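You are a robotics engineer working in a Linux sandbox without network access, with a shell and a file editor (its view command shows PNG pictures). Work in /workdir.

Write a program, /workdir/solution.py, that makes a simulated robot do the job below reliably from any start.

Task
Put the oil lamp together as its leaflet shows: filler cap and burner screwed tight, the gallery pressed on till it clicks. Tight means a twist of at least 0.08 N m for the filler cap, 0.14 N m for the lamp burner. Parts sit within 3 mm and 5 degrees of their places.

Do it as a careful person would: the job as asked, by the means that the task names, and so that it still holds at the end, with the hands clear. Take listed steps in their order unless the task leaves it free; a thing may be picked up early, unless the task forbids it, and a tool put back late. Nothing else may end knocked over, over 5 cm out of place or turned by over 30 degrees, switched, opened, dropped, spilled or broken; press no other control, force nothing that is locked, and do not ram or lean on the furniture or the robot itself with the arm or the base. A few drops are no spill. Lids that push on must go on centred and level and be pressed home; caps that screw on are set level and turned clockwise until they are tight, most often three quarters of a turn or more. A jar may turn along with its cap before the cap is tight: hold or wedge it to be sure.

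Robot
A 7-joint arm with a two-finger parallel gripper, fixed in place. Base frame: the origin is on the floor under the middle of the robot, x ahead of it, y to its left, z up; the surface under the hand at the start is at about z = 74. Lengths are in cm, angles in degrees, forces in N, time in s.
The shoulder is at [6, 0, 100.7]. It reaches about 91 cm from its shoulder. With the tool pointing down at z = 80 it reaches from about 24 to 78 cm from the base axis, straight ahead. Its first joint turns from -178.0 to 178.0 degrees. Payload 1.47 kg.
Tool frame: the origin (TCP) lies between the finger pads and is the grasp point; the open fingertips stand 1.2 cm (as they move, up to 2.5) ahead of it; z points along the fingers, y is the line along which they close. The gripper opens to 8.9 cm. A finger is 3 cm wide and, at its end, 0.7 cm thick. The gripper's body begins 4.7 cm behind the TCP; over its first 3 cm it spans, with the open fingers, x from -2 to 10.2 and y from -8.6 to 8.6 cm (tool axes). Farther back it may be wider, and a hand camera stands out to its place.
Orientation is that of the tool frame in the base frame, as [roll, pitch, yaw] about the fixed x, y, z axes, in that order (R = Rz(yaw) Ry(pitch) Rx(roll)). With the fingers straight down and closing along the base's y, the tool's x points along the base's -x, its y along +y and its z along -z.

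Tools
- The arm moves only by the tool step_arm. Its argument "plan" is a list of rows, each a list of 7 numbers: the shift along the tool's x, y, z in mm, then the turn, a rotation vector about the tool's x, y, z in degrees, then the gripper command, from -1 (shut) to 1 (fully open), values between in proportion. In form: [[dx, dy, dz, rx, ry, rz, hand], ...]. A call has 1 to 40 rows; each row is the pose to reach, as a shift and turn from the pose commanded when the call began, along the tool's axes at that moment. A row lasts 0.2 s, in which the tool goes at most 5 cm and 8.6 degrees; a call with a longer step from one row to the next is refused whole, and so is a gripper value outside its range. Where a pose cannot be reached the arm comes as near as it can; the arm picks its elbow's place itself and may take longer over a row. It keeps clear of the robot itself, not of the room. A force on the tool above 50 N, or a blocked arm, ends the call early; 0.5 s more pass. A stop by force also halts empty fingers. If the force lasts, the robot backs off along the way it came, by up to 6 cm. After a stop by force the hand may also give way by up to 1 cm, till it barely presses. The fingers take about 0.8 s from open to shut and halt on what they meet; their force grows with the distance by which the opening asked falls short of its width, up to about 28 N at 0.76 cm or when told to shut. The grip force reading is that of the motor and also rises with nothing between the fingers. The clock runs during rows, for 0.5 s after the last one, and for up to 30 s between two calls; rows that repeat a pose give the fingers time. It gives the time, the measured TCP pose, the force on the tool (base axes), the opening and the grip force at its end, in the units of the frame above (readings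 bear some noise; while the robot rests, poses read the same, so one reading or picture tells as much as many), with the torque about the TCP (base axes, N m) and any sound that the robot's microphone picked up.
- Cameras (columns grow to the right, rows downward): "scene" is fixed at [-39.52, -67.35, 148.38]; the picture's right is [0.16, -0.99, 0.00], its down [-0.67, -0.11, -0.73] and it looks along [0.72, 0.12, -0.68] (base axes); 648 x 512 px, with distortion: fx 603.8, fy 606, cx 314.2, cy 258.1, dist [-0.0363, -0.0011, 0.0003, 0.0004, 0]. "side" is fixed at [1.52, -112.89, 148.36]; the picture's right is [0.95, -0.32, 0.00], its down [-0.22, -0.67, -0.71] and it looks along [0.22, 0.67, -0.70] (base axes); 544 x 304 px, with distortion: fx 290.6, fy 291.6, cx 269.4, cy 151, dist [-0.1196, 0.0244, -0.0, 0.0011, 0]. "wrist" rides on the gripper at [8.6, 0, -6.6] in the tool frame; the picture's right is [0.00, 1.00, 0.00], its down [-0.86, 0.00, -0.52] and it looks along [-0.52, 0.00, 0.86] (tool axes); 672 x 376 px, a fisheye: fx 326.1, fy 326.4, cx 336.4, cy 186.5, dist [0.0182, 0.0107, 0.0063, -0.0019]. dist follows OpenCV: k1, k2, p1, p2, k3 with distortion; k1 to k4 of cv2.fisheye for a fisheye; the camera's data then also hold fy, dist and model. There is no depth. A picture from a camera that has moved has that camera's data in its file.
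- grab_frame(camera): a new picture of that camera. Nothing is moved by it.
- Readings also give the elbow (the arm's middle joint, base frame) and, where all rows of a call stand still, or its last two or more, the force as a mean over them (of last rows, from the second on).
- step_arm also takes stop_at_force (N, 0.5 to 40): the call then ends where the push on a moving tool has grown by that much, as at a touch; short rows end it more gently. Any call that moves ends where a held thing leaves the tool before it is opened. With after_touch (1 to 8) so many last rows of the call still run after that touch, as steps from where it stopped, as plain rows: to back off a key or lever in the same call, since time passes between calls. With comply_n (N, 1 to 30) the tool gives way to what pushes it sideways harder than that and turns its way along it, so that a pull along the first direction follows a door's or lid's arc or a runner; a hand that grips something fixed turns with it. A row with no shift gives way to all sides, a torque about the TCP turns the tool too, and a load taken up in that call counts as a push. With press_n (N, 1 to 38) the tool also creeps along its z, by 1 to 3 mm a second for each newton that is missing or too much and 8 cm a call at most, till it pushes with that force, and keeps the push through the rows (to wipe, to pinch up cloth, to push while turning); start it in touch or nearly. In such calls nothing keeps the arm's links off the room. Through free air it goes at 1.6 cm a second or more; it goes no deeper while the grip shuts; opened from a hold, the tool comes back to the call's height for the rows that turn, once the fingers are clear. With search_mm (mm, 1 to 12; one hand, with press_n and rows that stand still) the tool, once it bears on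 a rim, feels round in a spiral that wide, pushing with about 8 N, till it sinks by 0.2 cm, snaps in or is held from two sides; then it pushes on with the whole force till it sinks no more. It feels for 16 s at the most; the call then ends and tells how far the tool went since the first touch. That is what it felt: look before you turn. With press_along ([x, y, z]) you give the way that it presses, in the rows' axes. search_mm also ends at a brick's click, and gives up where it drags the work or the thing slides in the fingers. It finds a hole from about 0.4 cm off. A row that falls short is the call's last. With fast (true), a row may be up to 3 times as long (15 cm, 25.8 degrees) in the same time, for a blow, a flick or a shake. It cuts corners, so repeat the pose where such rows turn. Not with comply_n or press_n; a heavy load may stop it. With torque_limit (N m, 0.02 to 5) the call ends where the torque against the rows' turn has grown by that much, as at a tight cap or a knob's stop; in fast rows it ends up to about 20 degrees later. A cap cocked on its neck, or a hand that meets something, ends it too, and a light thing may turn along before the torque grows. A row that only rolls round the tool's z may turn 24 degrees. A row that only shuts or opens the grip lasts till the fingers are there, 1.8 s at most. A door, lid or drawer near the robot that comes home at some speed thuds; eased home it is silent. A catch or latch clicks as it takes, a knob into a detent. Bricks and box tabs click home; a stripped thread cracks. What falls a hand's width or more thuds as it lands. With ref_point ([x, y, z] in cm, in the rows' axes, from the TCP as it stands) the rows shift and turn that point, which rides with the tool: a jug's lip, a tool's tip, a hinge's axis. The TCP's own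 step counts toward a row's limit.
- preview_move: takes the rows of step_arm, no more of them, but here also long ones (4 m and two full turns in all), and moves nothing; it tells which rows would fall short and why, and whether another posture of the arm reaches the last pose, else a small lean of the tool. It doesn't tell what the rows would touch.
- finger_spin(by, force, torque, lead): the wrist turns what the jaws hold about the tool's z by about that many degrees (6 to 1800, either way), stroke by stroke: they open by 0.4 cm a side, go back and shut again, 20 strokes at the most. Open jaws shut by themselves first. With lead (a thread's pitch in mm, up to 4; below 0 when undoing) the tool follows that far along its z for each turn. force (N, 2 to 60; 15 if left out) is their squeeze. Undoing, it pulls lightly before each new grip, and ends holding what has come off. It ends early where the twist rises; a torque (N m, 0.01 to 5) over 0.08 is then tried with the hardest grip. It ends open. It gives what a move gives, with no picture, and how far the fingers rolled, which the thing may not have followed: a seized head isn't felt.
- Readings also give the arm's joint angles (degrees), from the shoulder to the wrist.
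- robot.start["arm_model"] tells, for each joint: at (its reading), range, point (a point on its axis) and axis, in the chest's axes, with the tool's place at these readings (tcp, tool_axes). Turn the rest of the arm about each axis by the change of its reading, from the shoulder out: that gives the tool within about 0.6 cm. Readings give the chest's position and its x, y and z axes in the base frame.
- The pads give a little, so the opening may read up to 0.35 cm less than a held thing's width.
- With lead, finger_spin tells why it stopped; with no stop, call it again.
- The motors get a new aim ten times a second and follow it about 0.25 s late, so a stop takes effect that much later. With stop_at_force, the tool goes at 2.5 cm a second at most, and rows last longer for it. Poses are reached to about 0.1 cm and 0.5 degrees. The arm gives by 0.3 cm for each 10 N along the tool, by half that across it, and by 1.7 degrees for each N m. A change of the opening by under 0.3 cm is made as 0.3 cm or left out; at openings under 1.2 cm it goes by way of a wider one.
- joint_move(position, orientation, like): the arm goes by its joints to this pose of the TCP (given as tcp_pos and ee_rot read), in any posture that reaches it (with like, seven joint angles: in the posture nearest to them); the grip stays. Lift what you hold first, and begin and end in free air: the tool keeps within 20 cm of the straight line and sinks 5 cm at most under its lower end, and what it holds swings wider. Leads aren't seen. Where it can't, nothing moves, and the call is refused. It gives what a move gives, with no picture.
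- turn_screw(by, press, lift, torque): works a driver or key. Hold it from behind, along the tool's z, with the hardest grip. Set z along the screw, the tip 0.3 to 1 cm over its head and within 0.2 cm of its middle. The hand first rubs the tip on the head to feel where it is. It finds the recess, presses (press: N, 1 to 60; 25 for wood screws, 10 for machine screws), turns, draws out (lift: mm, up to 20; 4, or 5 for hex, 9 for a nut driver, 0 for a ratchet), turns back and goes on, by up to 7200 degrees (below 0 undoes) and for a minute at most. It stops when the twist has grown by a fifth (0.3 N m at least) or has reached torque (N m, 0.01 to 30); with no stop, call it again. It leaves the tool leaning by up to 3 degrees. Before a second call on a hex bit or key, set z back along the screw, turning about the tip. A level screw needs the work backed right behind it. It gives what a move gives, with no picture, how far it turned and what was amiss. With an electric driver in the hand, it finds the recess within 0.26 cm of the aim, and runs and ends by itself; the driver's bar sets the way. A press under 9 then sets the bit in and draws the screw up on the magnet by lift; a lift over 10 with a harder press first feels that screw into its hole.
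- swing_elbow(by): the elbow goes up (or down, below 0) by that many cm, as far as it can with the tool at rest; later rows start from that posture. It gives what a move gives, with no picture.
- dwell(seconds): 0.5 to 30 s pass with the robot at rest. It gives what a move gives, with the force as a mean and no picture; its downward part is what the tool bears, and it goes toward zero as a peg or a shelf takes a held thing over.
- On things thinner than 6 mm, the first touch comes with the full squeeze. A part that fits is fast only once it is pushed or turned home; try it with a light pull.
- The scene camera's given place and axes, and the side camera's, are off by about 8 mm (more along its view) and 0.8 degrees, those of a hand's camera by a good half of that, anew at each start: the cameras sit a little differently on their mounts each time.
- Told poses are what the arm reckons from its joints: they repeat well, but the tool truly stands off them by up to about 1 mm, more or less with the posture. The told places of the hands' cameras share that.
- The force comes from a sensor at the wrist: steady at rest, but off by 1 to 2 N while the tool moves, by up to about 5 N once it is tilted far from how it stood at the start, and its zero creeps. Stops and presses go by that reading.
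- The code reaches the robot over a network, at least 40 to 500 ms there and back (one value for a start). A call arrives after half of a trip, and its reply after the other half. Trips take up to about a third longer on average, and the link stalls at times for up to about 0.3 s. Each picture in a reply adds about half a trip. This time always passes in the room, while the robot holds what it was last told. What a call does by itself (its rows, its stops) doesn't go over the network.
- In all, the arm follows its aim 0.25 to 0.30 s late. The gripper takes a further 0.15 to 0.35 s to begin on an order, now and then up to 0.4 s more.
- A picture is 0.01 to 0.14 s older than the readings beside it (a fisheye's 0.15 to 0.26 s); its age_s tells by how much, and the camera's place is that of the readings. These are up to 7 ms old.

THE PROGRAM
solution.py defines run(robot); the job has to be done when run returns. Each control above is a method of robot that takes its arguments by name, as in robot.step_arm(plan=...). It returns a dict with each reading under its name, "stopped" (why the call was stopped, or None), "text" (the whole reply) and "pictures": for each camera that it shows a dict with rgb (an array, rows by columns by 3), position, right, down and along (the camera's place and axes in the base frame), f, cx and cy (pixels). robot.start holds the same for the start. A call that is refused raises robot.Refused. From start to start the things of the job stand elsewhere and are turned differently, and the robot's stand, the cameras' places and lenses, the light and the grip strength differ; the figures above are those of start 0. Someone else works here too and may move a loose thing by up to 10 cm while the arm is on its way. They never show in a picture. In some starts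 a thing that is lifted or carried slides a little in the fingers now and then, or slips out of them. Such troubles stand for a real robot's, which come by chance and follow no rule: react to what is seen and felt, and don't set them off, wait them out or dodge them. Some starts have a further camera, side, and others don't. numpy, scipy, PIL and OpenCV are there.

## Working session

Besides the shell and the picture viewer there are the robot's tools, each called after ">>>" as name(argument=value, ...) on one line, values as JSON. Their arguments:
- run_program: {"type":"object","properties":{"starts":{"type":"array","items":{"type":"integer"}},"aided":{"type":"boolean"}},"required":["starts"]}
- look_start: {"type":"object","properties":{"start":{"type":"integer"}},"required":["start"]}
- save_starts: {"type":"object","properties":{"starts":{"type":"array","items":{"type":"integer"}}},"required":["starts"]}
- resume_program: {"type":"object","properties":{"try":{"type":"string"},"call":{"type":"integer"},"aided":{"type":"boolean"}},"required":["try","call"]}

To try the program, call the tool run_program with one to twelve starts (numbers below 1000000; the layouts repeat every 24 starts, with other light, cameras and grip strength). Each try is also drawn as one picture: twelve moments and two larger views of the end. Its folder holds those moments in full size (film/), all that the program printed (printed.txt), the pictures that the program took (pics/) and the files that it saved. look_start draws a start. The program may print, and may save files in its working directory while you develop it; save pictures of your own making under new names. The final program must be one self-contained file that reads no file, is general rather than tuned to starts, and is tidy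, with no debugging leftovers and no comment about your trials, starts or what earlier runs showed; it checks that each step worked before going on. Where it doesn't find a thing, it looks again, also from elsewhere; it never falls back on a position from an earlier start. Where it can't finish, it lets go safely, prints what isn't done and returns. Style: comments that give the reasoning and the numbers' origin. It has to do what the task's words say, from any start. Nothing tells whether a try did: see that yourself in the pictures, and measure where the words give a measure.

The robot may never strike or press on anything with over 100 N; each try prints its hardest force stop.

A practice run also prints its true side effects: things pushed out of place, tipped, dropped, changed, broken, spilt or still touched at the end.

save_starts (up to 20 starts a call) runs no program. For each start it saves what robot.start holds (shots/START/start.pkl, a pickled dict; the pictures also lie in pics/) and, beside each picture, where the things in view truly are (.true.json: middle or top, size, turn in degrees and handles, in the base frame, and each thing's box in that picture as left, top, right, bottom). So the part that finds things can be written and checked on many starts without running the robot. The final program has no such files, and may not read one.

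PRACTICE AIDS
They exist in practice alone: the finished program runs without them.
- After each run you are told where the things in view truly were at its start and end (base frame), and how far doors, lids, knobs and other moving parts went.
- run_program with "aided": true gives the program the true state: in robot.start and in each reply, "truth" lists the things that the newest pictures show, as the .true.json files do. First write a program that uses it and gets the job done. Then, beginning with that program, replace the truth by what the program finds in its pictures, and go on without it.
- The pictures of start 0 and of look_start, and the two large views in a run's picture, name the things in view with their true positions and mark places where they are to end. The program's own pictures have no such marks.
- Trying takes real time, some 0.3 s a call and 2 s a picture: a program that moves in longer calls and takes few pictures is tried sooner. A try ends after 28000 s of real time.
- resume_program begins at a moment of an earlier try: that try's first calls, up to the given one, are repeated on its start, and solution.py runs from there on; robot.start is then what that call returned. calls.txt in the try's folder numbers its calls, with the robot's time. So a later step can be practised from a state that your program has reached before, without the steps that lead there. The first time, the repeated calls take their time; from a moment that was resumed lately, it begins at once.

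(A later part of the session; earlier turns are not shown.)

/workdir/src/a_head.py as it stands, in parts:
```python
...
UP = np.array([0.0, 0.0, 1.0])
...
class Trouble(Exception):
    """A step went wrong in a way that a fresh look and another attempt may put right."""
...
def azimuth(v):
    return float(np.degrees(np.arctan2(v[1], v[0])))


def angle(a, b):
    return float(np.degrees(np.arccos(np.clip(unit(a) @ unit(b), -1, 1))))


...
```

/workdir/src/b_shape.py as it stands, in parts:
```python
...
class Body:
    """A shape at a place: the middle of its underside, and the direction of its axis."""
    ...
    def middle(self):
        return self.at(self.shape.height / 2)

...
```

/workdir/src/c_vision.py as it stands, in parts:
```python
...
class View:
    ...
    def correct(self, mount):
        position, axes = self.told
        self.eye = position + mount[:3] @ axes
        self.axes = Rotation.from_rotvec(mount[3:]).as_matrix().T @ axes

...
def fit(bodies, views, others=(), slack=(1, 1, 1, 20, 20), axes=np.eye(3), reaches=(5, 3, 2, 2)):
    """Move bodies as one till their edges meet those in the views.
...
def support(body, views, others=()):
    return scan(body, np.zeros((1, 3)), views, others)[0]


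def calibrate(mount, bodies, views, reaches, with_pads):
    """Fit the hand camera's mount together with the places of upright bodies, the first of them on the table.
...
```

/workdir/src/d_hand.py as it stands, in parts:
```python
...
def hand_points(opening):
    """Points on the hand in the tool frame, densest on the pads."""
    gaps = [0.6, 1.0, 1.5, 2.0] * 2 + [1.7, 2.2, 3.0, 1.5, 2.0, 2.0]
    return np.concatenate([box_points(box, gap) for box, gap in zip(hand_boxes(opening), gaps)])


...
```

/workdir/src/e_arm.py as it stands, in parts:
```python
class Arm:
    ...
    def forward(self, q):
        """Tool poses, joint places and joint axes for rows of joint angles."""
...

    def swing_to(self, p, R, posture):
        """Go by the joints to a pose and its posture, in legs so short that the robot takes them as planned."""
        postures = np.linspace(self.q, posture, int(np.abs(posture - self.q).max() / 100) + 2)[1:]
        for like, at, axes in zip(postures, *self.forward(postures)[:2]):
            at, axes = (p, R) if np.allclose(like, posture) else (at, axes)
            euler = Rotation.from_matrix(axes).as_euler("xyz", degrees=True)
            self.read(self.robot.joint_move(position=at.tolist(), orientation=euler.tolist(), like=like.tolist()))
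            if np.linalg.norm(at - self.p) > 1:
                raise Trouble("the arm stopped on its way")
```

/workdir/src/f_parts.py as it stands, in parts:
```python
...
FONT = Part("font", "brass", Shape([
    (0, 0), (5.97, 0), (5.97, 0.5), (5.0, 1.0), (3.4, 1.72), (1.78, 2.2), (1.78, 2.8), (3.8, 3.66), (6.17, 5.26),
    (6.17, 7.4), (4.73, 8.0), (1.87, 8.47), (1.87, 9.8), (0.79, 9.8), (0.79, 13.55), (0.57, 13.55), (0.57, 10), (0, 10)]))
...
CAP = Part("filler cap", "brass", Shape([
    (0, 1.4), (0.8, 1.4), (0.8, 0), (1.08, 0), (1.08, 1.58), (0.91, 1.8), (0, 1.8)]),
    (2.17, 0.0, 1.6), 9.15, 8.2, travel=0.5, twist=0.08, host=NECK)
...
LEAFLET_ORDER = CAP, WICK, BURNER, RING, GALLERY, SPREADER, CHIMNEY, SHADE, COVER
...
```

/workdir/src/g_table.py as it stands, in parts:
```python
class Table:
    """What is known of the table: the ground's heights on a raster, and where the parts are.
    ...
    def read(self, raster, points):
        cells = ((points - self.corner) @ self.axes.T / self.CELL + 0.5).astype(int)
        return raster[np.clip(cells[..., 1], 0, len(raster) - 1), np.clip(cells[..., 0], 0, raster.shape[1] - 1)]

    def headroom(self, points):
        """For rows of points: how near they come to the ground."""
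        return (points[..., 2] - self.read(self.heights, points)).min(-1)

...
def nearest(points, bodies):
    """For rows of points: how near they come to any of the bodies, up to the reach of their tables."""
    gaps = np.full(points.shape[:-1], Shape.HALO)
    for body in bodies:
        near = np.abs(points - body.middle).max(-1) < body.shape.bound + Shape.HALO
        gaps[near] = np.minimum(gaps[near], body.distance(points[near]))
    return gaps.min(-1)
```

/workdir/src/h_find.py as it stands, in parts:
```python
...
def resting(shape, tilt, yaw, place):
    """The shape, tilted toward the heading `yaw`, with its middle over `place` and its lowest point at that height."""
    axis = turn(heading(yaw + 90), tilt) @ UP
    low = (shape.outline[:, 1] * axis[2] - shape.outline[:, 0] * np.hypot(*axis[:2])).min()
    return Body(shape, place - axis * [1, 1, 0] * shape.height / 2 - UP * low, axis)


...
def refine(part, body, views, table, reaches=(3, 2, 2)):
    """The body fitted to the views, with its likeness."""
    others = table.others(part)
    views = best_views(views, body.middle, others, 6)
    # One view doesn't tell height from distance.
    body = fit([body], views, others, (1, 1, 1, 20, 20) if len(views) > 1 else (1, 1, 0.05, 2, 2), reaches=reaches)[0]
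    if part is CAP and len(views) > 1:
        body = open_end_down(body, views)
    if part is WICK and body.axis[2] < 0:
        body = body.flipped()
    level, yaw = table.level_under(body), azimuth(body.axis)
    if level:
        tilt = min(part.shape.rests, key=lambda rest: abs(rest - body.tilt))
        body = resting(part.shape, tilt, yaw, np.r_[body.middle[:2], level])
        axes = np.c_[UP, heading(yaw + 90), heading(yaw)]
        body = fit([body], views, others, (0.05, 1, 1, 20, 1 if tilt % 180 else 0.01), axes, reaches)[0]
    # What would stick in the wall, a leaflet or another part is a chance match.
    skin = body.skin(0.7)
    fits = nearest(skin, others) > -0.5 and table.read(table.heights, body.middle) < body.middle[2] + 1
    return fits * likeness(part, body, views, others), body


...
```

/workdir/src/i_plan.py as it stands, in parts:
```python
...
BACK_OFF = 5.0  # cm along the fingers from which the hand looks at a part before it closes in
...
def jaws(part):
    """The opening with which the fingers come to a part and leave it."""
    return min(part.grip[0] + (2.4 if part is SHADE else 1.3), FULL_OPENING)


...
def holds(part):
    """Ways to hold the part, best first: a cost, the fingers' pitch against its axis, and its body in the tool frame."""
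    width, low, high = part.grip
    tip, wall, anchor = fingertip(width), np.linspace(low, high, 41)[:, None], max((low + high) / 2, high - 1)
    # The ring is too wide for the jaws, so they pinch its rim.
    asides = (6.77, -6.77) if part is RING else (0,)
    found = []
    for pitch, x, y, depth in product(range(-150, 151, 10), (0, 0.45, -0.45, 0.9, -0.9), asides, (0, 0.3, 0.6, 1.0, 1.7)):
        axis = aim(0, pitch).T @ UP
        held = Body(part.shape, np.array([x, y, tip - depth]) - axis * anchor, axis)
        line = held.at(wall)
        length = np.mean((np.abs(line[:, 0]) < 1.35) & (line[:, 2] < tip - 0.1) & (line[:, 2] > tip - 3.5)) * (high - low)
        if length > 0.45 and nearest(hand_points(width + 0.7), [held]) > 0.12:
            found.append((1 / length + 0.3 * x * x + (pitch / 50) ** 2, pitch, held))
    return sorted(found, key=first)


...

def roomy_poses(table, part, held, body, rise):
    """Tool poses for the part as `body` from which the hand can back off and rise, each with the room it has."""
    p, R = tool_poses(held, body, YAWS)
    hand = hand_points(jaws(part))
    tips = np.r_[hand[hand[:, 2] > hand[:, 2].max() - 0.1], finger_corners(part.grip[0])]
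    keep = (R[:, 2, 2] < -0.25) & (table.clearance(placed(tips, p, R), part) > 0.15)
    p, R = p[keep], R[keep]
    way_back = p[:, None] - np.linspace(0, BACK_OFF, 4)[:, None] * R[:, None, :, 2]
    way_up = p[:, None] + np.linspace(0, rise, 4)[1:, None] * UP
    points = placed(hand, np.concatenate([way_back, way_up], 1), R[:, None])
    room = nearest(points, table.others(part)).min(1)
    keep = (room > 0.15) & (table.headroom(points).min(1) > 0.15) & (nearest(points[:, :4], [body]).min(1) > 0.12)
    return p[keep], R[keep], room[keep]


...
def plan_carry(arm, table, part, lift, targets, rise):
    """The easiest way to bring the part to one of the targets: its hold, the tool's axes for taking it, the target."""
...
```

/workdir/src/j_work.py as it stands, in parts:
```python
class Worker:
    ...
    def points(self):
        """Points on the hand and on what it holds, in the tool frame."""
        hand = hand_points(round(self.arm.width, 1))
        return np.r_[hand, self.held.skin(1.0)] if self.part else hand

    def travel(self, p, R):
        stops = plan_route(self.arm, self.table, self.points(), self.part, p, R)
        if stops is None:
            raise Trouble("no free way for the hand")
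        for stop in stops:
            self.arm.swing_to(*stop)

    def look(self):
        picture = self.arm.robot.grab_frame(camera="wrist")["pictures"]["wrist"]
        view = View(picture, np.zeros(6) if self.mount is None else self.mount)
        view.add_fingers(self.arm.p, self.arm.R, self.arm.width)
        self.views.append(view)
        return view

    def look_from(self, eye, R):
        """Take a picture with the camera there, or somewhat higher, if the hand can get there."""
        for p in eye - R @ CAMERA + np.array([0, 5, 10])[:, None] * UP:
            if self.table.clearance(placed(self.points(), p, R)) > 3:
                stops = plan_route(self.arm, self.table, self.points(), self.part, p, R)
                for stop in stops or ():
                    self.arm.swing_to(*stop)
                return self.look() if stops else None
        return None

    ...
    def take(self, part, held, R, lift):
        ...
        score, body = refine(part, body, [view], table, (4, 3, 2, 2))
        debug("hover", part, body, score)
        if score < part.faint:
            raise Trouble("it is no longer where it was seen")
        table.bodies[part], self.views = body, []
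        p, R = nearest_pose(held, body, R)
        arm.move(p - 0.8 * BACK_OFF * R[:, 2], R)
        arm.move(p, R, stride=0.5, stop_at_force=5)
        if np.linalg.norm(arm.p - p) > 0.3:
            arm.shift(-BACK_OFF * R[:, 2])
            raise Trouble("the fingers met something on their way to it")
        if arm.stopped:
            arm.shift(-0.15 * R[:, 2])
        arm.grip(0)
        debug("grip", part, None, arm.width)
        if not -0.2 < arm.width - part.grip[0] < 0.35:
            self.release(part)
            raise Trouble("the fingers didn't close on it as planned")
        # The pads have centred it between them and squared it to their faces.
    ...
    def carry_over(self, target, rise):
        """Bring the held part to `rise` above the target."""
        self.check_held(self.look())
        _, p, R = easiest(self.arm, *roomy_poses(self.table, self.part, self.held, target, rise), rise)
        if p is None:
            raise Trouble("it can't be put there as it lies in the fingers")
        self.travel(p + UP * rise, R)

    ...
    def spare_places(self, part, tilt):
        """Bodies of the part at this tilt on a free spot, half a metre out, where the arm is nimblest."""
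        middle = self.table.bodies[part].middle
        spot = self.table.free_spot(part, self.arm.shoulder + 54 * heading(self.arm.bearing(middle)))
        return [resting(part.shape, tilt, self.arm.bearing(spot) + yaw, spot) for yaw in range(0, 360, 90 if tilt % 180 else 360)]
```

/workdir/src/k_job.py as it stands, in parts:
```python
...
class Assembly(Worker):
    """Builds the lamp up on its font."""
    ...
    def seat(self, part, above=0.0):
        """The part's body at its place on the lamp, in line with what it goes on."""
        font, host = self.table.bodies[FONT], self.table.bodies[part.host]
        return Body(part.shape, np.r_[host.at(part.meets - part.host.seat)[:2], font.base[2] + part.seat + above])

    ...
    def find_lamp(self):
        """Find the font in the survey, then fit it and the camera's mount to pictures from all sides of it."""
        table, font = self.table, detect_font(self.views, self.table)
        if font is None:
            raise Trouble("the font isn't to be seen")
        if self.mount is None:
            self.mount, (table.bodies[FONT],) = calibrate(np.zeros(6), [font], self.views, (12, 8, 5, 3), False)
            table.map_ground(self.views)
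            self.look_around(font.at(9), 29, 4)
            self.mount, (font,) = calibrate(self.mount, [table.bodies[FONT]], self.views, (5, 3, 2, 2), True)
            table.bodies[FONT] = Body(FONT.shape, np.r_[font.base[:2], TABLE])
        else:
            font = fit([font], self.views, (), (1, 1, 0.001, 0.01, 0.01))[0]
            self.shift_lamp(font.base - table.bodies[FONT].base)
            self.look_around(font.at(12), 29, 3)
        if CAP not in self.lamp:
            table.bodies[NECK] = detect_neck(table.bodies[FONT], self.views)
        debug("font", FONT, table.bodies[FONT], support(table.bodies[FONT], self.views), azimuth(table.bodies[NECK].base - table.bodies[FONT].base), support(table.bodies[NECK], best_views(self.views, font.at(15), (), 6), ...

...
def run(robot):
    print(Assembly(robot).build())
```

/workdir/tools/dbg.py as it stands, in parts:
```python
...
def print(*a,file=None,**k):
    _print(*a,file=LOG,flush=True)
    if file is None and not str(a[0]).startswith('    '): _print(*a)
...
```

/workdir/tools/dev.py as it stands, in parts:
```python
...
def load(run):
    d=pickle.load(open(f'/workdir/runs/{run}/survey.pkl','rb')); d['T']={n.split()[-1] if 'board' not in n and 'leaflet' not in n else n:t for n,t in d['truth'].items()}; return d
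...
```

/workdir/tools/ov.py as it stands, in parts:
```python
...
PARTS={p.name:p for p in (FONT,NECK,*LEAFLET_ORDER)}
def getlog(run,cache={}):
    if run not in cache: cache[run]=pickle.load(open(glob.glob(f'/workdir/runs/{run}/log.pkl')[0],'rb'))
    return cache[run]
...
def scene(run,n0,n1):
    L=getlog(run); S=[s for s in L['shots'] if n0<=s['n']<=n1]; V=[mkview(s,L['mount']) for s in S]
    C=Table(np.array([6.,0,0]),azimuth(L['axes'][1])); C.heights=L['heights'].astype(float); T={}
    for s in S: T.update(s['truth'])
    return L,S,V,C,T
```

>>> run_program(starts=[1,0,5,21], aided=true)

```text
start 1: the program ran to its end; ended at 475 s after 242 calls; force stops 0; side effects: lamp ring is still touched; picture: runs/023_start1/film.png
truly, at the start (base frame, cm): lamp font middle [65.9, -4.7, 80.8], turned -162.0 degrees; tube wick middle [73.4, 13.8, 77.0], turned 68.0 degrees; shade ring middle [71.1, 29.6, 75.9], turned 86.0 degrees; flame spreader middle [51.7, 22.6, 76.7], turned 163.0 degrees; lamp chimney middle [51.3, -37.4, 82.2], turned 69.0 degrees; lamp shade middle [71.3, -25.5, 79.5], turned -20.0 degrees; dust cover middle [67.2, -42.6, 76.4], turned 97.0 degrees; filler cap middle [57.5, 26.0, 75.9], turned 156.0 degrees; lamp burner middle [51.8, 33.6, 77.3], turned 118.0 degrees; chimney gallery middle [64.7, 14.2, 76.5], turned -81.0 degrees; burner board middle [62.6, 23.2, 75.3], turned -95.0 degrees
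truly, at the end (base frame, cm): lamp font middle [65.7, -4.7, 80.8], turned -164.0 degrees; tube wick middle [65.8, -4.7, 85.8], turned 56.0 degrees; shade ring middle [71.1, 29.6, 81.8], turned 86.0 degrees; flame spreader middle [51.7, 22.6, 76.7], turned 163.0 degrees; lamp chimney middle [51.3, -37.4, 82.2], turned 69.0 degrees; lamp shade middle [71.3, -25.5, 79.5], turned -20.0 degrees; dust cover middle [67.2, -42.6, 76.4], turned 97.0 degrees; filler cap middle [61.2, -6.0, 83.0], turned 150.0 degrees; lamp burner middle [65.7, -4.7, 85.0], turned 74.0 degrees; chimney gallery middle [64.7, 14.2, 76.5], turned -81.0 degrees; burner board middle [62.6, 23.2, 75.3], turned -95.0 degrees; treat puzzle leaflet middle [91.9, 20.0, 87.3], turned -90.0 degrees
'flame spreader', material='pale', shape=<<run_path>.Shape object at 0x7f579c36fce0>, grip=(1.87, 2.12, 3.15), meets=13.55, seat=12.0, travel=0.0, twist=0.0, host=Part(name='font', material='brass', shape=<<run_path>.Shape object at 0x7f579c351550>, grip=None, meets=0.0, seat=0.0, travel=0.0, twist=0.0, host=None)), Part(name='chimney', material='pale', shape=<<run_path>.Shape object at 0x7f579eb27c50>, grip=(3.78, 10.5, 14.5), meets=13.57, seat=12.07, travel=0.0, twist=0.0, host=Part(name='gallery', material='brass', shape=<<run_path>.Shape object at 0x7f579f3e6cf0>, grip=(5.09, 1.2, 2.95), meets=13.33, seat=10.62, travel=0.3, twist=0.0, host=Part(name='burner', material='brass', shape=<<run_path>.Shape object at 0x7f579c363bb0>, grip=(2.93, 1.45, 4.66), meets=12.55, seat=8.67, travel=0.58, twist=0.14, host=Part(name='font', material='brass', shape=<<run_path>.Shape object at 0x7f579c351550>, grip=None, meets=0.0, seat=0.0, travel=0.0, twist=0.0, host=None)))), Part(name='shade', material='pale', shape=<<run_path>.Shape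 object at 0x7f579c1b5f50>, grip=(6.5, 7.3, 9.0), meets=12.1, seat=11.07, travel=0.0, twist=0.0, host=Part(name='shade ring', material='dark', shape=<<run_path>.Shape object at 0x7f579c391c70>, grip=(0.3, 0.9, 1.98), meets=13.33, seat=10.12, travel=0.0, twist=0.0, host=Part(name='burner', material='brass', shape=<<run_path>.Shape object at 0x7f579c363bb0>, grip=(2.93, 1.45, 4.66), meets=12.55, seat=8.67, travel=0.58, twist=0.14, host=Part(name='font', material='brass', shape=<<run_path>.Shape object at 0x7f579c351550>, grip=None, meets=0.0, seat=0.0, travel=0.0, twist=0.0, host=None)))), Part(name='dust cover', material='brass', shape=<<run_path>.Shape object at 0x7f579c35a8a0>, grip=(1.39, 1.2, 2.6), meets=26.57, seat=25.85, travel=0.0, twist=0.0, host=Part(name='chimney', material='pale', shape=<<run_path>.Shape object at 0x7f579eb27c50>, grip=(3.78, 10.5, 14.5), meets=13.57, seat=12.07, travel=0.0, twist=0.0, host=Part(name='gallery', material='brass', shape=<<run_path>.Shape object at 0x7f579f3e6cf0>, grip=(5.09, 1.2, 2.95), meets=13.33, seat=10.62, travel=0.3, twist=0.0, host=Part(name='burner', material='brass', shape=<<run_path>.Shape object at 0x7f579c363bb0>, grip=(2.93, 1.45, 4.66), meets=12.55, seat=8.67, travel=0.58, twist=0.14, host=Part(name='font', material='brass', shape=<<run_path>.Shape object at 0x7f579c351550>, grip=None, meets=0.0, seat=0.0, travel=0.0, twist=0.0, host=None))))))
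END 242 calls 51 pics 457 s real 58 cpu

start 0: the program ran to its end; ended at 188 s after 98 calls; force stops 0; side effects: none; picture: runs/023_start0/film.png
truly, at the start (base frame, cm): lamp font middle [40.2, -46.8, 80.8], turned -34.0 degrees; tube wick middle [45.9, -22.8, 75.1], turned -125.0 degrees; shade ring middle [68.7, -25.3, 75.9], turned -124.0 degrees; flame spreader middle [65.4, -36.7, 76.7], turned -100.0 degrees; lamp chimney middle [5.1, -50.5, 76.5], turned 70.0 degrees; lamp shade middle [26.5, -74.7, 79.5], turned -84.0 degrees; dust cover middle [24.2, -56.3, 76.4], turned -75.0 degrees; filler cap middle [62.5, -16.0, 75.9], turned 90.0 degrees; lamp burner middle [52.4, -29.9, 77.3], turned 43.0 degrees; chimney gallery middle [57.6, -34.7, 76.5], turned -124.0 degrees; shade board middle [24.4, -66.8, 74.5], turned -135.0 degrees
truly, at the end (base frame, cm): lamp font middle [40.2, -46.8, 80.8], turned -34.0 degrees; tube wick middle [45.9, -22.8, 75.1], turned -125.0 degrees; shade ring middle [68.7, -25.3, 75.9], turned -124.0 degrees; flame spreader middle [65.4, -36.7, 76.7], turned -100.0 degrees; lamp chimney middle [5.1, -50.5, 76.5], turned 70.0 degrees; lamp shade middle [26.5, -74.7, 79.5], turned -84.0 degrees; dust cover middle [24.2, -56.3, 76.4], turned -75.0 degrees; filler cap middle [40.3, -56.6, 75.1], turned 18.0 degrees; lamp burner middle [52.4, -29.9, 77.3], turned 43.0 degrees; chimney gallery middle [57.6, -34.7, 76.5], turned -124.0 degrees; shade board middle [24.4, -66.8, 74.5], turned -135.0 degrees; oil lamp leaflet middle [43.7, -86.2, 87.3], turned -135.0 degrees; treat puzzle leaflet middle [79.1, -50.8, 87.3], turned -135.0 degrees; burner board middle [61.9, -27.4, 75.3], turned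 -124.0 degrees
='flame spreader', material='pale', shape=<<run_path>.Shape object at 0x7fed1af33ce0>, grip=(1.87, 2.12, 3.15), meets=13.55, seat=12.0, travel=0.0, twist=0.0, host=Part(name='font', material='brass', shape=<<run_path>.Shape object at 0x7fed1af15550>, grip=None, meets=0.0, seat=0.0, travel=0.0, twist=0.0, host=None)), Part(name='chimney', material='pale', shape=<<run_path>.Shape object at 0x7fed1da27c50>, grip=(3.78, 10.5, 14.5), meets=13.57, seat=12.07, travel=0.0, twist=0.0, host=Part(name='gallery', material='brass', shape=<<run_path>.Shape object at 0x7fed1dbd2cf0>, grip=(5.09, 1.2, 2.95), meets=13.33, seat=10.62, travel=0.3, twist=0.0, host=Part(name='burner', material='brass', shape=<<run_path>.Shape object at 0x7fed1af27bb0>, grip=(2.93, 1.45, 4.66), meets=12.55, seat=8.67, travel=0.58, twist=0.14, host=Part(name='font', material='brass', shape=<<run_path>.Shape object at 0x7fed1af15550>, grip=None, meets=0.0, seat=0.0, travel=0.0, twist=0.0, host=None)))), Part(name='shade', material='pale', shape=<<run_path>.Shape object at 0x7fed1ad55f50>, grip=(6.5, 7.3, 9.0), meets=12.1, seat=11.07, travel=0.0, twist=0.0, host=Part(name='shade ring', material='dark', shape=<<run_path>.Shape object at 0x7fed1ad01c70>, grip=(0.3, 0.9, 1.98), meets=13.33, seat=10.12, travel=0.0, twist=0.0, host=Part(name='burner', material='brass', shape=<<run_path>.Shape object at 0x7fed1af27bb0>, grip=(2.93, 1.45, 4.66), meets=12.55, seat=8.67, travel=0.58, twist=0.14, host=Part(name='font', material='brass', shape=<<run_path>.Shape object at 0x7fed1af15550>, grip=None, meets=0.0, seat=0.0, travel=0.0, twist=0.0, host=None)))), Part(name='dust cover', material='brass', shape=<<run_path>.Shape object at 0x7fed1af1e8a0>, grip=(1.39, 1.2, 2.6), meets=26.57, seat=25.85, travel=0.0,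 twist=0.0, host=Part(name='chimney', material='pale', shape=<<run_path>.Shape object at 0x7fed1da27c50>, grip=(3.78, 10.5, 14.5), meets=13.57, seat=12.07, travel=0.0, twist=0.0, host=Part(name='gallery', material='brass', shape=<<run_path>.Shape object at 0x7fed1dbd2cf0>, grip=(5.09, 1.2, 2.95), meets=13.33, seat=10.62, travel=0.3, twist=0.0, host=Part(name='burner', material='brass', shape=<<run_path>.Shape object at 0x7fed1af27bb0>, grip=(2.93, 1.45, 4.66), meets=12.55, seat=8.67, travel=0.58, twist=0.14, host=Part(name='font', material='brass', shape=<<run_path>.Shape object at 0x7fed1af15550>, grip=None, meets=0.0, seat=0.0, travel=0.0, twist=0.0, host=None))))))
END 98 calls 33 pics 220 s real 62 cpu

start 5: the program ran to its end; ended at 144 s after 78 calls; force stops 0; side effects: none; picture: runs/023_start5/film.png
truly, at the start (base frame, cm): lamp font middle [68.4, -5.4, 80.8], turned -62.0 degrees; tube wick middle [54.3, 29.2, 77.0], turned 96.0 degrees; shade ring middle [70.8, 25.0, 75.9], turned -90.0 degrees; flame spreader middle [60.9, 20.8, 76.7], turned 91.0 degrees; lamp chimney middle [55.3, -29.6, 82.2], turned -163.0 degrees; lamp shade middle [51.0, -44.3, 79.1], turned 135.0 degrees; dust cover middle [67.9, -39.1, 76.4], turned -40.0 degrees; filler cap middle [76.5, 12.6, 75.9], turned 137.0 degrees; lamp burner middle [52.1, 14.4, 77.1], turned -63.0 degrees; chimney gallery middle [66.8, 13.8, 76.5], turned -13.0 degrees; shade board middle [63.8, -29.6, 74.5], turned -91.0 degrees
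truly, at the end (base frame, cm): lamp font middle [68.4, -5.4, 80.8], turned -62.0 degrees; tube wick middle [54.3, 29.2, 77.0], turned 96.0 degrees; shade ring middle [70.8, 25.0, 75.9], turned -90.0 degrees; flame spreader middle [60.9, 20.8, 76.7], turned 91.0 degrees; lamp chimney middle [55.3, -29.6, 82.2], turned -163.0 degrees; lamp shade middle [51.0, -44.3, 79.1], turned 135.0 degrees; dust cover middle [67.9, -39.1, 76.4], turned -40.0 degrees; filler cap middle [76.6, 12.6, 75.9], turned 137.0 degrees; lamp burner middle [52.1, 14.4, 77.0], turned -63.0 degrees; chimney gallery middle [66.9, 13.8, 76.5], turned -13.0 degrees; burner board middle [66.3, 19.5, 75.3], turned -90.0 degrees; treat puzzle leaflet middle [91.9, 20.0, 87.3], turned -90.0 degrees; shade board middle [63.8, -29.6, 74.5], turned -91.0 degrees
='flame spreader', material='pale', shape=<<run_path>.Shape object at 0x7f775554fce0>, grip=(1.87, 2.12, 3.15), meets=13.55, seat=12.0, travel=0.0, twist=0.0, host=Part(name='font', material='brass', shape=<<run_path>.Shape object at 0x7f7755531550>, grip=None, meets=0.0, seat=0.0, travel=0.0, twist=0.0, host=None)), Part(name='chimney', material='pale', shape=<<run_path>.Shape object at 0x7f7757d27c50>, grip=(3.78, 10.5, 14.5), meets=13.57, seat=12.07, travel=0.0, twist=0.0, host=Part(name='gallery', material='brass', shape=<<run_path>.Shape object at 0x7f77585e2cf0>, grip=(5.09, 1.2, 2.95), meets=13.33, seat=10.62, travel=0.3, twist=0.0, host=Part(name='burner', material='brass', shape=<<run_path>.Shape object at 0x7f7755543bb0>, grip=(2.93, 1.45, 4.66), meets=12.55, seat=8.67, travel=0.58, twist=0.14, host=Part(name='font', material='brass', shape=<<run_path>.Shape object at 0x7f7755531550>, grip=None, meets=0.0, seat=0.0, travel=0.0, twist=0.0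, host=None)))), Part(name='shade', material='pale', shape=<<run_path>.Shape object at 0x7f7755391f50>, grip=(6.5, 7.3, 9.0), meets=12.1, seat=11.07, travel=0.0, twist=0.0, host=Part(name='shade ring', material='dark', shape=<<run_path>.Shape object at 0x7f7755571c70>, grip=(0.3, 0.9, 1.98), meets=13.33, seat=10.12, travel=0.0, twist=0.0, host=Part(name='burner', material='brass', shape=<<run_path>.Shape object at 0x7f7755543bb0>, grip=(2.93, 1.45, 4.66), meets=12.55, seat=8.67, travel=0.58, twist=0.14, host=Part(name='font', material='brass', shape=<<run_path>.Shape object at 0x7f7755531550>, grip=None, meets=0.0, seat=0.0, travel=0.0, twist=0.0, host=None)))), Part(name='dust cover', material='brass', shape=<<run_path>.Shape object at 0x7f775553a8a0>, grip=(1.39, 1.2, 2.6), meets=26.57, seat=25.85, travel=0.0, twist=0.0, host=Part(name='chimney', material='pale', shape=<<run_path>.Shape object at 0x7f7757d27c50>, grip=(3.78, 10.5, 14.5), meets=13.57, seat=12.07, travel=0.0, twist=0.0, host=Part(name='gallery', material='brass', shape=<<run_path>.Shape object at 0x7f77585e2cf0>, grip=(5.09, 1.2, 2.95), meets=13.33, seat=10.62, travel=0.3, twist=0.0, host=Part(name='burner', material='brass', shape=<<run_path>.Shape object at 0x7f7755543bb0>, grip=(2.93, 1.45, 4.66), meets=12.55, seat=8.67, travel=0.58, twist=0.14, host=Part(name='font', material='brass', shape=<<run_path>.Shape object at 0x7f7755531550>, grip=None, meets=0.0, seat=0.0, travel=0.0, twist=0.0, host=None))))))
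END 78 calls 27 pics 188 s real 51 cpu

start 21: the program ran to its end; ended at 156 s after 86 calls; force stops 0; side effects: none; picture: runs/023_start21/film.png
truly, at the start (base frame, cm): lamp font middle [35.3, -53.9, 80.8], turned -139.0 degrees; tube wick middle [60.4, -44.5, 77.0], turned 24.0 degrees; shade ring middle [67.5, -32.3, 75.9], turned 3.0 degrees; flame spreader middle [56.9, -40.3, 76.7], turned 102.0 degrees; lamp chimney middle [6.2, -71.2, 82.2], turned -128.0 degrees; lamp shade middle [26.1, -71.4, 79.5], turned -107.0 degrees; dust cover middle [11.0, -64.0, 76.4], turned -26.0 degrees; filler cap middle [42.5, -28.1, 74.9], turned 113.0 degrees; lamp burner middle [47.9, -35.3, 77.3], turned 128.0 degrees; chimney gallery middle [50.6, -45.4, 76.5], turned -147.0 degrees; burner board middle [55.9, -38.0, 75.3], turned -139.0 degrees
truly, at the end (base frame, cm): lamp font middle [35.3, -53.9, 80.8], turned -139.0 degrees; tube wick middle [60.4, -44.5, 77.0], turned 24.0 degrees; shade ring middle [67.5, -32.3, 75.9], turned 3.0 degrees; flame spreader middle [56.9, -40.3, 76.7], turned 102.0 degrees; lamp chimney middle [6.2, -71.2, 82.2], turned -128.0 degrees; lamp shade middle [26.1, -71.4, 79.5], turned -107.0 degrees; dust cover middle [11.0, -64.0, 76.4], turned -26.0 degrees; filler cap middle [42.5, -28.1, 74.9], turned 113.0 degrees; lamp burner middle [47.9, -35.3, 77.3], turned 128.0 degrees; chimney gallery middle [50.6, -45.4, 76.5], turned -147.0 degrees; burner board middle [55.9, -38.0, 75.3], turned -139.0 degrees; treat puzzle leaflet middle [72.1, -57.9, 87.3], turned -135.0 degrees
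='flame spreader', material='pale', shape=<<run_path>.Shape object at 0x7fa6cfabfce0>, grip=(1.87, 2.12, 3.15), meets=13.55, seat=12.0, travel=0.0, twist=0.0, host=Part(name='font', material='brass', shape=<<run_path>.Shape object at 0x7fa6cfaa1550>, grip=None, meets=0.0, seat=0.0, travel=0.0, twist=0.0, host=None)), Part(name='chimney', material='pale', shape=<<run_path>.Shape object at 0x7fa6d2623c50>, grip=(3.78, 10.5, 14.5), meets=13.57, seat=12.07, travel=0.0, twist=0.0, host=Part(name='gallery', material='brass', shape=<<run_path>.Shape object at 0x7fa6d27cacf0>, grip=(5.09, 1.2, 2.95), meets=13.33, seat=10.62, travel=0.3, twist=0.0, host=Part(name='burner', material='brass', shape=<<run_path>.Shape object at 0x7fa6cfab3bb0>, grip=(2.93, 1.45, 4.66), meets=12.55, seat=8.67, travel=0.58, twist=0.14, host=Part(name='font', material='brass', shape=<<run_path>.Shape object at 0x7fa6cfaa1550>, grip=None, meets=0.0, seat=0.0, travel=0.0, twist=0.0, host=None)))), Part(name='shade', material='pale', shape=<<run_path>.Shape object at 0x7fa6cf905f50>, grip=(6.5, 7.3, 9.0), meets=12.1, seat=11.07, travel=0.0, twist=0.0, host=Part(name='shade ring', material='dark', shape=<<run_path>.Shape object at 0x7fa6cfae1c70>, grip=(0.3, 0.9, 1.98), meets=13.33, seat=10.12, travel=0.0, twist=0.0, host=Part(name='burner', material='brass', shape=<<run_path>.Shape object at 0x7fa6cfab3bb0>, grip=(2.93, 1.45, 4.66), meets=12.55, seat=8.67, travel=0.58, twist=0.14, host=Part(name='font', material='brass', shape=<<run_path>.Shape object at 0x7fa6cfaa1550>, grip=None, meets=0.0, seat=0.0, travel=0.0, twist=0.0, host=None)))), Part(name='dust cover', material='brass', shape=<<run_path>.Shape object at 0x7fa6cfaaa8a0>, grip=(1.39, 1.2, 2.6), meets=26.57, seat=25.85, travel=0.0, twist=0.0, host=Part(name='chimney',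 material='pale', shape=<<run_path>.Shape object at 0x7fa6d2623c50>, grip=(3.78, 10.5, 14.5), meets=13.57, seat=12.07, travel=0.0, twist=0.0, host=Part(name='gallery', material='brass', shape=<<run_path>.Shape object at 0x7fa6d27cacf0>, grip=(5.09, 1.2, 2.95), meets=13.33, seat=10.62, travel=0.3, twist=0.0, host=Part(name='burner', material='brass', shape=<<run_path>.Shape object at 0x7fa6cfab3bb0>, grip=(2.93, 1.45, 4.66), meets=12.55, seat=8.67, travel=0.58, twist=0.14, host=Part(name='font', material='brass', shape=<<run_path>.Shape object at 0x7fa6cfaa1550>, grip=None, meets=0.0, seat=0.0, travel=0.0, twist=0.0, host=None))))))
END 86 calls 31 pics 200 s real 58 cpu
```

```bash
cd /workdir; sed -i 's/    if file is None and not str(a\[0\]).startswith(.    .): _print(\*a)/    pass/' tools/dbg.py; sed -i 's/print(Assembly(robot).build())/print([part.name for part in Assembly(robot).build()])/' src/k_job.py
cat > tools/lg.sh <<'E'
#!/bin/bash
# lg.sh run [from-call] [to-call] : the log without routine lines
awk -v a=${2:-0} -v b=${3:-9999} '{ if ($1+0>0) n=$1+0; if (n>=a && n<=b) print }' /workdir/runs/$1/log.txt | grep -v -E "${X:-detect|sight|host}" | sed -E 's/ +/ /g; s/stopped in row ([0-9]+): the/r\1/; s/\[ /[/g; s/ \]/]/g' | cut -c1-${W:-150}
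E
chmod +x tools/lg.sh; tools/lg.sh 023_start1 50 | grep -v "held\|hover"; for s in 0 5 21; do echo == $s; tools/lg.sh 023_start$s; done
```

```text
 66 134s font font e[0.03 -0.02 -0.02] tilt 0/0 yaw -162.0 0.39 -162.20 0.20 [0.08 -0.28 0.02 -0. 0. 0.]
 66 134s plan cap True 10.00 [-0.14 0. 2.98] 10.00
 73 156s grip cap 2.21
 84 172s lower cap e[-0.08 -0.11 0.06] tilt 0/0 -0.14 [-0.3 -0.3 0.4] r5 force on
 87 176s sits cap e[-0.05 -0.1 -0.01] tilt 1/0 0.29 [0.04 0.01 -0.11] 1.12
 93 188s stroke cap 79.79 0.01 [-0.04 0.13 0.02] [-1.2 1.9 2.6] 
 97 196s stroke cap 80.19 0.01 [0.04 0.14 -0.05] [0.3 1. 3.1] 
101 203s stroke cap 80.09 0.02 [-0.02 0.1 -0.05] [-1.8 2.2 2.9] 
105 211s stroke cap 80.09 0.02 [0.03 0.13 0.02] [-0.4 0.8 3.3] 
109 219s stroke cap 80.29 0.02 [-0.05 0.12 0.] [-0.7 1.3 2.6] 
113 226s stroke cap 80.19 0.03 [0.04 0.12 -0.03] [-0.4 1.3 3.2] 
117 234s stroke cap 80.39 0.02 [-0.03 0.14 -0.04] [0.3 1.4 3.6] 
121 241s stroke cap 79.69 0.02 [-0.07 0.09 -0.21] [-2.1 2.2 1.9] 
125 248s stroke cap 79.49 0.25 [0.05 0.15 0.] [-0.8 1.5 2.6] 
129 257s stroke cap 54.09 0.28 [0. 0.12 -0.48] [-0.9 0.2 8.2] 
132 261s sits cap e[-0.01 -0.06 0.06] tilt 1/0 0.30 [-0.01 0.07 -0.04] 0.57
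132 261s plan wick True 0.00 [0. 0. 3.79] 0.00
140 277s grip wick 2.31
150 290s lower wick e[-0.08 -0.07 0.06] tilt 0/0 3.66 [-0.9 0. -0.4] r4 force on
154 294s lower wick e[-0.02 -0.07 -0.] tilt 0/1 3.70 [-1. 0. -0.1] r3 force on
158 302s lower wick e[-0.09 -0.05 -0.01] tilt 0/0 -0.01 [-0.2 0.2 -0.1] r17 force o
161 306s sits wick e[0.01 -0.05 0.05] tilt 0/0 0.43 [-0. 0.03 0.05] 0.31
171 323s inspect burner e[-0.01 0.01 0.02] tilt 0/0 0.37
171 323s plan burner True 0.00 [0. 0. 4.43] 0.36
177 339s grip burner 2.96
188 357s lower burner e[-0.1 -0.04 0.01] tilt 0/2 0.33 [-0.5 0.4 -1.4] r14 force o
189 360s ease burner e[-0.07 -0.03 0.] tilt 0/0 0.02 [-0.3 -0.1 2.2] 
192 363s sits burner e[-0.01 -0.06 0.01] tilt 0/0 0.21 [-0.08 0.02 0.03] 0.26
199 379s stroke burner 240.42 0.01 [0.04 0.19 -0.14] [2.6 1.9 2.3] 
203 390s stroke burner 240.42 0.02 [-0.04 -0.05 -0.27] [-1.7 1.6 3.5] 
207 401s stroke burner 240.42 -0.03 [-0.04 -0.02 -0.29] [-0.5 0. 2.] 
211 413s stroke burner 240.12 0.00 [0.03 0. -0.21] [-0.6 0.9 2.7] 
215 422s stroke burner 4.52 0.03 [0.02 -0.03 0.01] [0. 0.3 0.5] r3 torque grew by the amount as 
219 431s stroke burner 54.62 0.03 [-0.02 -0.03 -0.04] [-2.1 0.3 9.5] 
223 440s stroke burner 239.42 0.27 [0.1 0.16 -0.76] [1.4 1.1 1.9] 
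227 452s stroke burner 54.42 0.30 [-0.01 0.06 -0.65] [-0.5 -0.8 7.3] 
230 456s sits burner e[0.03 -0.08 0.02] tilt 1/0 0.25 [-0. -0.02 0.02] 0.63
230 456s plan ring True 0.00 [0. 6.77 3.59] 0.00
238 470s grip ring 0.44
shade ring: it can't be put there as it lies in the fingers
shade ring: it can't be put there as it lies in the fingers
END 242 calls 51 pics 457 s real 58 cpu
== 0
 31 48s font font e[0.14 -0.2 -0.03] tilt 0/0 yaw -34.0 0.26 -34.88 0.13 [0.29 0.04 0.19 -0.01 -0.01 -0.]
 31 48s plan cap True 0.00 [0. 0. 3.] 0.00
 35 85s hover cap e[0.11 -0.18 -0.12] tilt 0/0 0.34
 38 91s grip cap 2.21
 40 92s held cap e[-0.14 0.12 -0.62] tilt 0/0 0.40 [-0.3 0.02 0.46] 0.42
 44 98s held cap e[-0.07 0.02 -0.52] tilt 0/0 0.24 [0.02 -0. -0.] 0.46
 47 102s held cap e[-0.14 0.07 -0.53] tilt 1/1 0.25 [0.01 0.02 -0.01] 0.52
 49 106s lower cap e[-0.12 0.1 -0.59] tilt 0/2 -0.19 [-0.1 0.3 0.7] r6 force on
 heard thud
 52 110s sits cap e[3.86 7.09 8.68] tilt 0/90 0.02 [0.01 0.01 0.18] 0.17
filler cap: it doesn't get tight
 87 164s font font e[0.13 -0.17 -0.03] tilt 0/0 yaw -34.0 0.27 -34.92 0.15 [0.29 0.04 0.19 -0.01 -0.01 -0.]
 98 188s inspect cap e[-0.03 0.03 -0.3] tilt 89/90 0.35
filler cap: the hand can't get at it
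END 98 calls 33 pics 220 s real 62 cpu
== 5
 34 49s font font e[0.21 0.16 -0.03] tilt 0/0 yaw -62.0 0.32 -62.27 0.22 [0.44 -0.15 0.54 -0.01 -0. -0.]
 34 49s plan cap True 20.00 [-0.72 0. 3.25] 20.00
 38 85s hover cap e[0.14 0.31 -0.02] tilt 0/0 0.31
filler cap: the fingers met something on their way to it
 71 130s font font e[0.2 0.14 -0.03] tilt 0/0 yaw -62.0 0.32 -62.70 0.18 [0.44 -0.15 0.54 -0.01 -0. -0.]
 71 130s plan cap True 20.00 [-0.72 0. 3.25] 20.00
 75 139s hover cap e[0.08 0.34 -0.03] tilt 0/0 0.30
filler cap: the fingers met something on their way to it
END 78 calls 27 pics 188 s real 51 cpu
== 21
 34 46s font font e[-0.12 -0.25 -0.03] tilt 0/0 yaw -139.0 0.28 -139.93 0.20 [0.18 0.02 -0.18 0. -0. -0.]
 46 94s inspect cap e[-0.04 -0.06 -0.22] tilt 180/180 0.32
filler cap: the hand can't get at it
 76 141s font font e[-0.15 -0.21 -0.03] tilt 0/0 yaw -139.0 0.31 -138.34 0.27 [0.18 0.02 -0.18 0. -0. -0.]
 86 156s inspect cap e[-0.05 -0.02 -0.26] tilt 180/180 0.32
filler cap: the hand can't get at it
END 86 calls 31 pics 200 s real 58 cpu
```

```bash
cd /workdir; head -3 runs/023_start1/log.txt | cut -c1-200; cat > tools/t1.py <<'E'
exec(open('/workdir/tools/ov.py').read())
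for run in ['023_start0','023_start5','023_start21']:
    L,S,V,C,T=scene(run,0,34); f=np.r_[T['lamp font']['centre'][:2],74]
    print(run,'moving',[round(float(np.linalg.norm(s['R'].T@(np.array(s['pic']['position'])-s['p'])-S[-1]['R'].T@(np.array(S[-1]['pic']['position'])-S[-1]['p']))),2) for s in S],S[0]['pic'].get('age_s'))
    for v in V: v.correct(np.zeros(6))
    m,B=calibrate(np.zeros(6),[Body(FONT.shape,f)],V,(12,8,5,3),False); print(m,B[0].base-f,support(B[0],V))
    m,B=calibrate(m,B,V,(5,3,2,2),True); print(m,B[0].base-f,support(B[0],V))
    for k in range(2): m,B=calibrate(m,B,V,(5,3,2,2),True); print(m,B[0].base-f,support(B[0],V))
    print([round(float(support(B[0],[v])),2) for v in V])
    print(np.array([fit(B,[v],(),(1,1,.001,.01,.01))[0].base-B[0].base for v in V])[:,:2].T)
E
python3 tools/t1.py
```

```text
 31   48s font font e[ 0.01 -0.   -0.03] tilt 0/0 yaw -162.0 0.39 -162.14 0.25 [ 0.08 -0.28  0.02 -0.    0.    0.  ]
 31   48s detect shade e[ 0.03 -0.02  0.03] tilt 0/0 0.41
 31   48s detect ring e[ 0.05 -0.    0.07] tilt 0/0 0.38
023_start0 moving [0.02, 0.01, 0.04, 0.03, 0.03, 0.05, 0.05, 0.07, 0.05, 0.12, 0.09, 0.04, 0.0] 0.156
[ 0.295  0.257 -0.23  -0.006 -0.006  0.001] [ 0.017 -0.087  0.037] 0.36929045609374134
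[ 0.292  0.39  -0.274 -0.003 -0.006  0.   ] [-0.    -0.084  0.057] 0.3714182437083433
[ 0.292  0.389 -0.274 -0.003 -0.006  0.   ] [-0.002 -0.084  0.057] 0.3715017588956947
[ 0.292  0.389 -0.274 -0.003 -0.006  0.   ] [-0.002 -0.084  0.057] 0.3714674443909123
[0.32, 0.28, 0.34, 0.3, 0.36, 0.37, 0.43, 0.42, 0.4, 0.41, 0.33, 0.33, 0.31]
[[ 0.05  -0.035  0.115  0.016 -0.019 -0.036 -0.025  0.006 -0.03  -0.01  -0.004  0.045 -0.01 ]
 [-0.017 -0.001 -0.006  0.058 -0.034 -0.034 -0.067  0.034 -0.08  -0.015  0.028  0.035  0.079]]
023_start5 moving [0.04, 0.07, 0.03, 0.08, 0.05, 0.07, 0.12, 0.07, 0.06, 0.14, 0.05, 0.05, 0.0] 0.171
[ 0.517  0.221  0.373 -0.006 -0.001  0.001] [0.052 0.079 0.118] 0.35653337593427864
[ 0.664  0.415  0.438 -0.    -0.004  0.   ] [0.064 0.082 0.093] 0.35822645451546864
[ 0.665  0.417  0.439 -0.    -0.004  0.   ] [0.066 0.084 0.091] 0.3581442411000322
[ 0.665  0.417  0.439 -0.    -0.004  0.   ] [0.067 0.084 0.091] 0.3580508728126226
[0.31, 0.3, 0.33, 0.31, 0.3, 0.39, 0.37, 0.37, 0.37, 0.39, 0.31, 0.31, 0.37]
[[ 0.037  0.009  0.089 -0.059  0.088 -0.006 -0.099  0.047  0.088  0.069 -0.099 -0.073 -0.032]
 [ 0.009  0.017  0.031  0.036 -0.02  -0.015 -0.007  0.164 -0.077 -0.054  0.     0.053 -0.034]]
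023_start21 moving [0.05, 0.03, 0.03, 0.03, 0.08, 0.07, 0.03, 0.05, 0.03, 0.09, 0.05, 0.04, 0.0] 0.212
[-0.054  0.231 -0.524  0.002  0.002 -0.005] [-0.077 -0.007  0.174] 0.362383113324921
[ 0.22   0.23  -0.491  0.002 -0.004 -0.004] [-0.104 -0.023  0.108] 0.35126871474281424
[ 0.222  0.23  -0.49   0.002 -0.004 -0.004] [-0.102 -0.024  0.101] 0.3507361045539731
[ 0.222  0.23  -0.491  0.002 -0.004 -0.004] [-0.101 -0.024  0.1  ] 0.35068923682866926
[0.37, 0.44, 0.3, 0.38, 0.3, 0.3, 0.34, 0.34, 0.22, 0.4, 0.31, 0.29, 0.36]
[[ 0.156 -0.01  -0.213 -0.056 -0.121 -0.076  0.104  0.058  0.321  0.03   0.044  0.068 -0.081]
 [-0.02   0.019  0.026 -0.019  0.048 -0.035 -0.059  0.033 -0.199 -0.006  0.084 -0.123  0.05 ]]
```

```bash
cd /workdir; python3 - <<'E'
p='/workdir/src/i_plan.py'; s=open(p).read()
s=s.replace('''        if length > 0.45 and nearest(hand_points(width + 0.7), [held]) > 0.12:
''','''        if length > 0.45 and nearest(way_in, [held]) > 0.12:
''').replace('''    found = []
    for pitch, x''','''    way_in = np.concatenate([hand_points(width + 0.7)] + [hand_points(jaws(part)) - UP * back for back in (1.5, 3, BACK_OFF)])
    found = []
    for pitch, x''')
s=s.replace("def roomy_poses(table, part, held, body, rise):","def roomy_poses(table, part, held, body, rise, margin=0.15):")
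s=s.replace("part) > 0.15)\n","part) > margin)\n")
s=s.replace("keep = (room > 0.15) & (table.headroom(points).min(1) > 0.15) & (nearest(points[:, :4], [body]).min(1) > 0.12)","keep = np.minimum(room, table.headroom(points).min(1)) > margin")
open(p,'w').write(s)
p='/workdir/src/j_work.py'; s=open(p).read()
s=s.replace("self.held, target, rise), rise)","self.held, target, rise, -0.1), rise)")
s=s.replace('''        if np.linalg.norm(arm.p - p) > 0.3:
''','''        if np.linalg.norm(arm.p - p) > 0.3:
            debug("blocked", part, None, (arm.p - p) @ R, arm.force, arm.stopped[:80], arm.q)
''')
s=s.replace('''        for stop in stops:
            self.arm.swing_to(*stop)
''','''        self.arm.swing_through(stops)
''').replace('''                for stop in stops or ():
                    self.arm.swing_to(*stop)
                return self.look() if stops else None
''','''                if not stops:
                    break
                self.arm.swing_through(stops)
                return self.look()
''')
open(p,'w').write(s)
p='/workdir/src/e_arm.py'; s=open(p).read()
a=s.index('    def swing_to')
s=s[:a]+'''    def swing_through(self, stops):
        """Go by the joints through poses and their postures, in legs so short that the robot takes them as planned."""
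        for p, R, posture in stops:
            postures = np.linspace(self.q, posture, int(np.abs(posture - self.q).max() / 100) + 2)[1:]
            places, axes = self.forward(postures[:-1])[:2]
            for like, at, turned in zip(postures, [*places, p], [*axes, R]):
                euler = Rotation.from_matrix(turned).as_euler("xyz", degrees=True)
                self.read(self.robot.joint_move(position=at.tolist(), orientation=euler.tolist(), like=like.tolist()))
                if np.linalg.norm(at - self.p) > 1:
                    raise Trouble("the arm stopped on its way")
        # The arm is still settling when the call returns, and a picture is a quarter of a second old.
        self.read(self.robot.dwell(seconds=0.5))
'''
open(p,'w').write(s)
p='/workdir/src/h_find.py'; s=open(p).read()
s=s.replace("(0.05, 1, 1, 20, 1 if","(0.005, 1, 1, 20, 1 if").replace("(1, 1, 0.05, 2, 2)","(1, 1, 0.005, 2, 2)")
open(p,'w').write(s)
p='/workdir/src/k_job.py'; s=open(p).read()
s=s.replace('''            self.mount, (font,) = calibrate(self.mount, [table.bodies[FONT]], self.views, (5, 3, 2, 2), True)
''','''            self.mount, (font,) = calibrate(self.mount, [table.bodies[FONT]], self.views, (12, 8, 5, 3), False)
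            self.mount, (font,) = calibrate(self.mount, [font], self.views, (5, 3, 2, 2), True)
''')
open(p,'w').write(s)
E
sed -n 4,14p runs/023_start1/log.txt | cut -c1-120
cat >> tools/ov.py <<'E'
class Fake:
    def __init__(s,n): s.start=pickle.load(open(f'/workdir/shots/{n%24}/start.pkl','rb'))
def debug(*a): pass
def world(run,n):
    L=getlog(run); s=[s for s in L['shots'] if s['n']<=n][-1]; w=Assembly(Fake(int(run.split('start')[1])))
    w.table=Table(np.array([6.,0,0]),azimuth(L['axes'][1])); w.table.heights=L['heights'].astype(float); w.table.bare=w.table.heights<77
    w.table.bodies={PARTS[k]:Body(PARTS[k].shape,*b) for k,b in s['bodies'].items()}; w.mount=L['mount']
    return w,s
E
cat > tools/t2.py <<'E'
exec(open('/workdir/tools/ov.py').read())
for p in LEAFLET_ORDER:
    t=time.time(); H=holds(p); print(p.name,len(H),sorted({h[1] for h in H})[::len({h[1] for h in H})-1],round(time.time()-t,1))
for run,n,tilt in [('023_start21',46,180),('023_start0',98,90)]:
    w,s=world(run,n); C=w.table; b=C.bodies[CAP]; b=C.bodies[CAP]=resting(CAP.shape,tilt,azimuth(b.axis),np.r_[b.middle[:2],74])
    for name,targets,rise in [('seat',[w.seat(CAP,.5)],1.6),('up',w.spare_places(CAP,0),2),('lie',w.spare_places(CAP,90),2)]:
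        t=time.time(); P=plan_carry(w.arm,C,CAP,4,targets,rise); print(run,name,P and (P[0].base,P[0].axis,angle(P[1][:,2],-UP),P[2].middle),round(time.time()-t,1))
E
python3 tools/t2.py
```

```text
 31   48s detect burner e[0.01 0.04 0.04] tilt 1/0 0.41
 31   48s detect gallery e[ 0.06 -0.01  0.02] tilt 0/0 0.42
 31   48s detect cover e[ 0.08 -0.1   0.05] tilt 0/0 0.41
 31   48s detect wick e[ 0.06 -0.03  0.04] tilt 0/0 0.53
 31   48s detect spreader e[ 0.05 -0.02  0.02] tilt 0/0 0.36
 31   48s detect cap e[ 0.03 -0.01 -0.01] tilt 0/0 0.52
 31   48s detect chimney e[ 0.07 -0.07  0.01] tilt 0/0 0.21
 31   48s plan cap True 10.00 [-0.14  0.    2.98] 10.00
 35   85s hover cap e[-3.28 -5.49  0.  ] tilt 0/0 0.00
filler cap: it is no longer where it was seen
 66  134s font font e[ 0.03 -0.02 -0.02] tilt 0/0 yaw -162.0 0.39 -162.20 0.20 [ 0.08 -0.28  0.02 -0.    0.    0.  ]
filler cap 733 [-150, 150] 0.2
wick 745 [-150, 150] 0.2
burner 431 [-120, 120] 0.2Traceback (most recent call last):
  File "/workdir/tools/t2.py", line 3, in <module>
    t=time.time(); H=holds(p); print(p.name,len(H),sorted({h[1] for h in H})[::len({h[1] for h in H})-1],round(time.time()-t,1))
                                                   ~~~~~~~~~~~~~~~~~~~~~~~~~^^^^^^^^^^^^^^^^^^^^^^^^^^^^
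ValueError: slice step cannot be zero
```

```bash
cd /workdir; sed -i 's/sorted({h\[1\] for h in H})\[::len({h\[1\] for h in H})-1\]/max(h[1] for h in H)/' tools/t2.py; python3 tools/t2.py
```

```text
filler cap 733 150 0.3
wick 745 150 0.3
burner 431 120 0.3
shade ring 2 0 0.5
gallery 733 150 0.3
flame spreader 620 150 0.2
chimney 605 140 0.3
shade 198 100 0.3
dust cover 69 90 0.2
023_start21 seat None 3.9
023_start21 up None 3.8
023_start21 lie None 3.8
023_start0 seat None 1.4
023_start0 up None 1.4
023_start0 lie (array([0.8  , 0.   , 2.197]), array([-1.,  0., -0.]), 15.000000000772687, array([ 26.883, -39.181,  75.08 ])) 1.2
```

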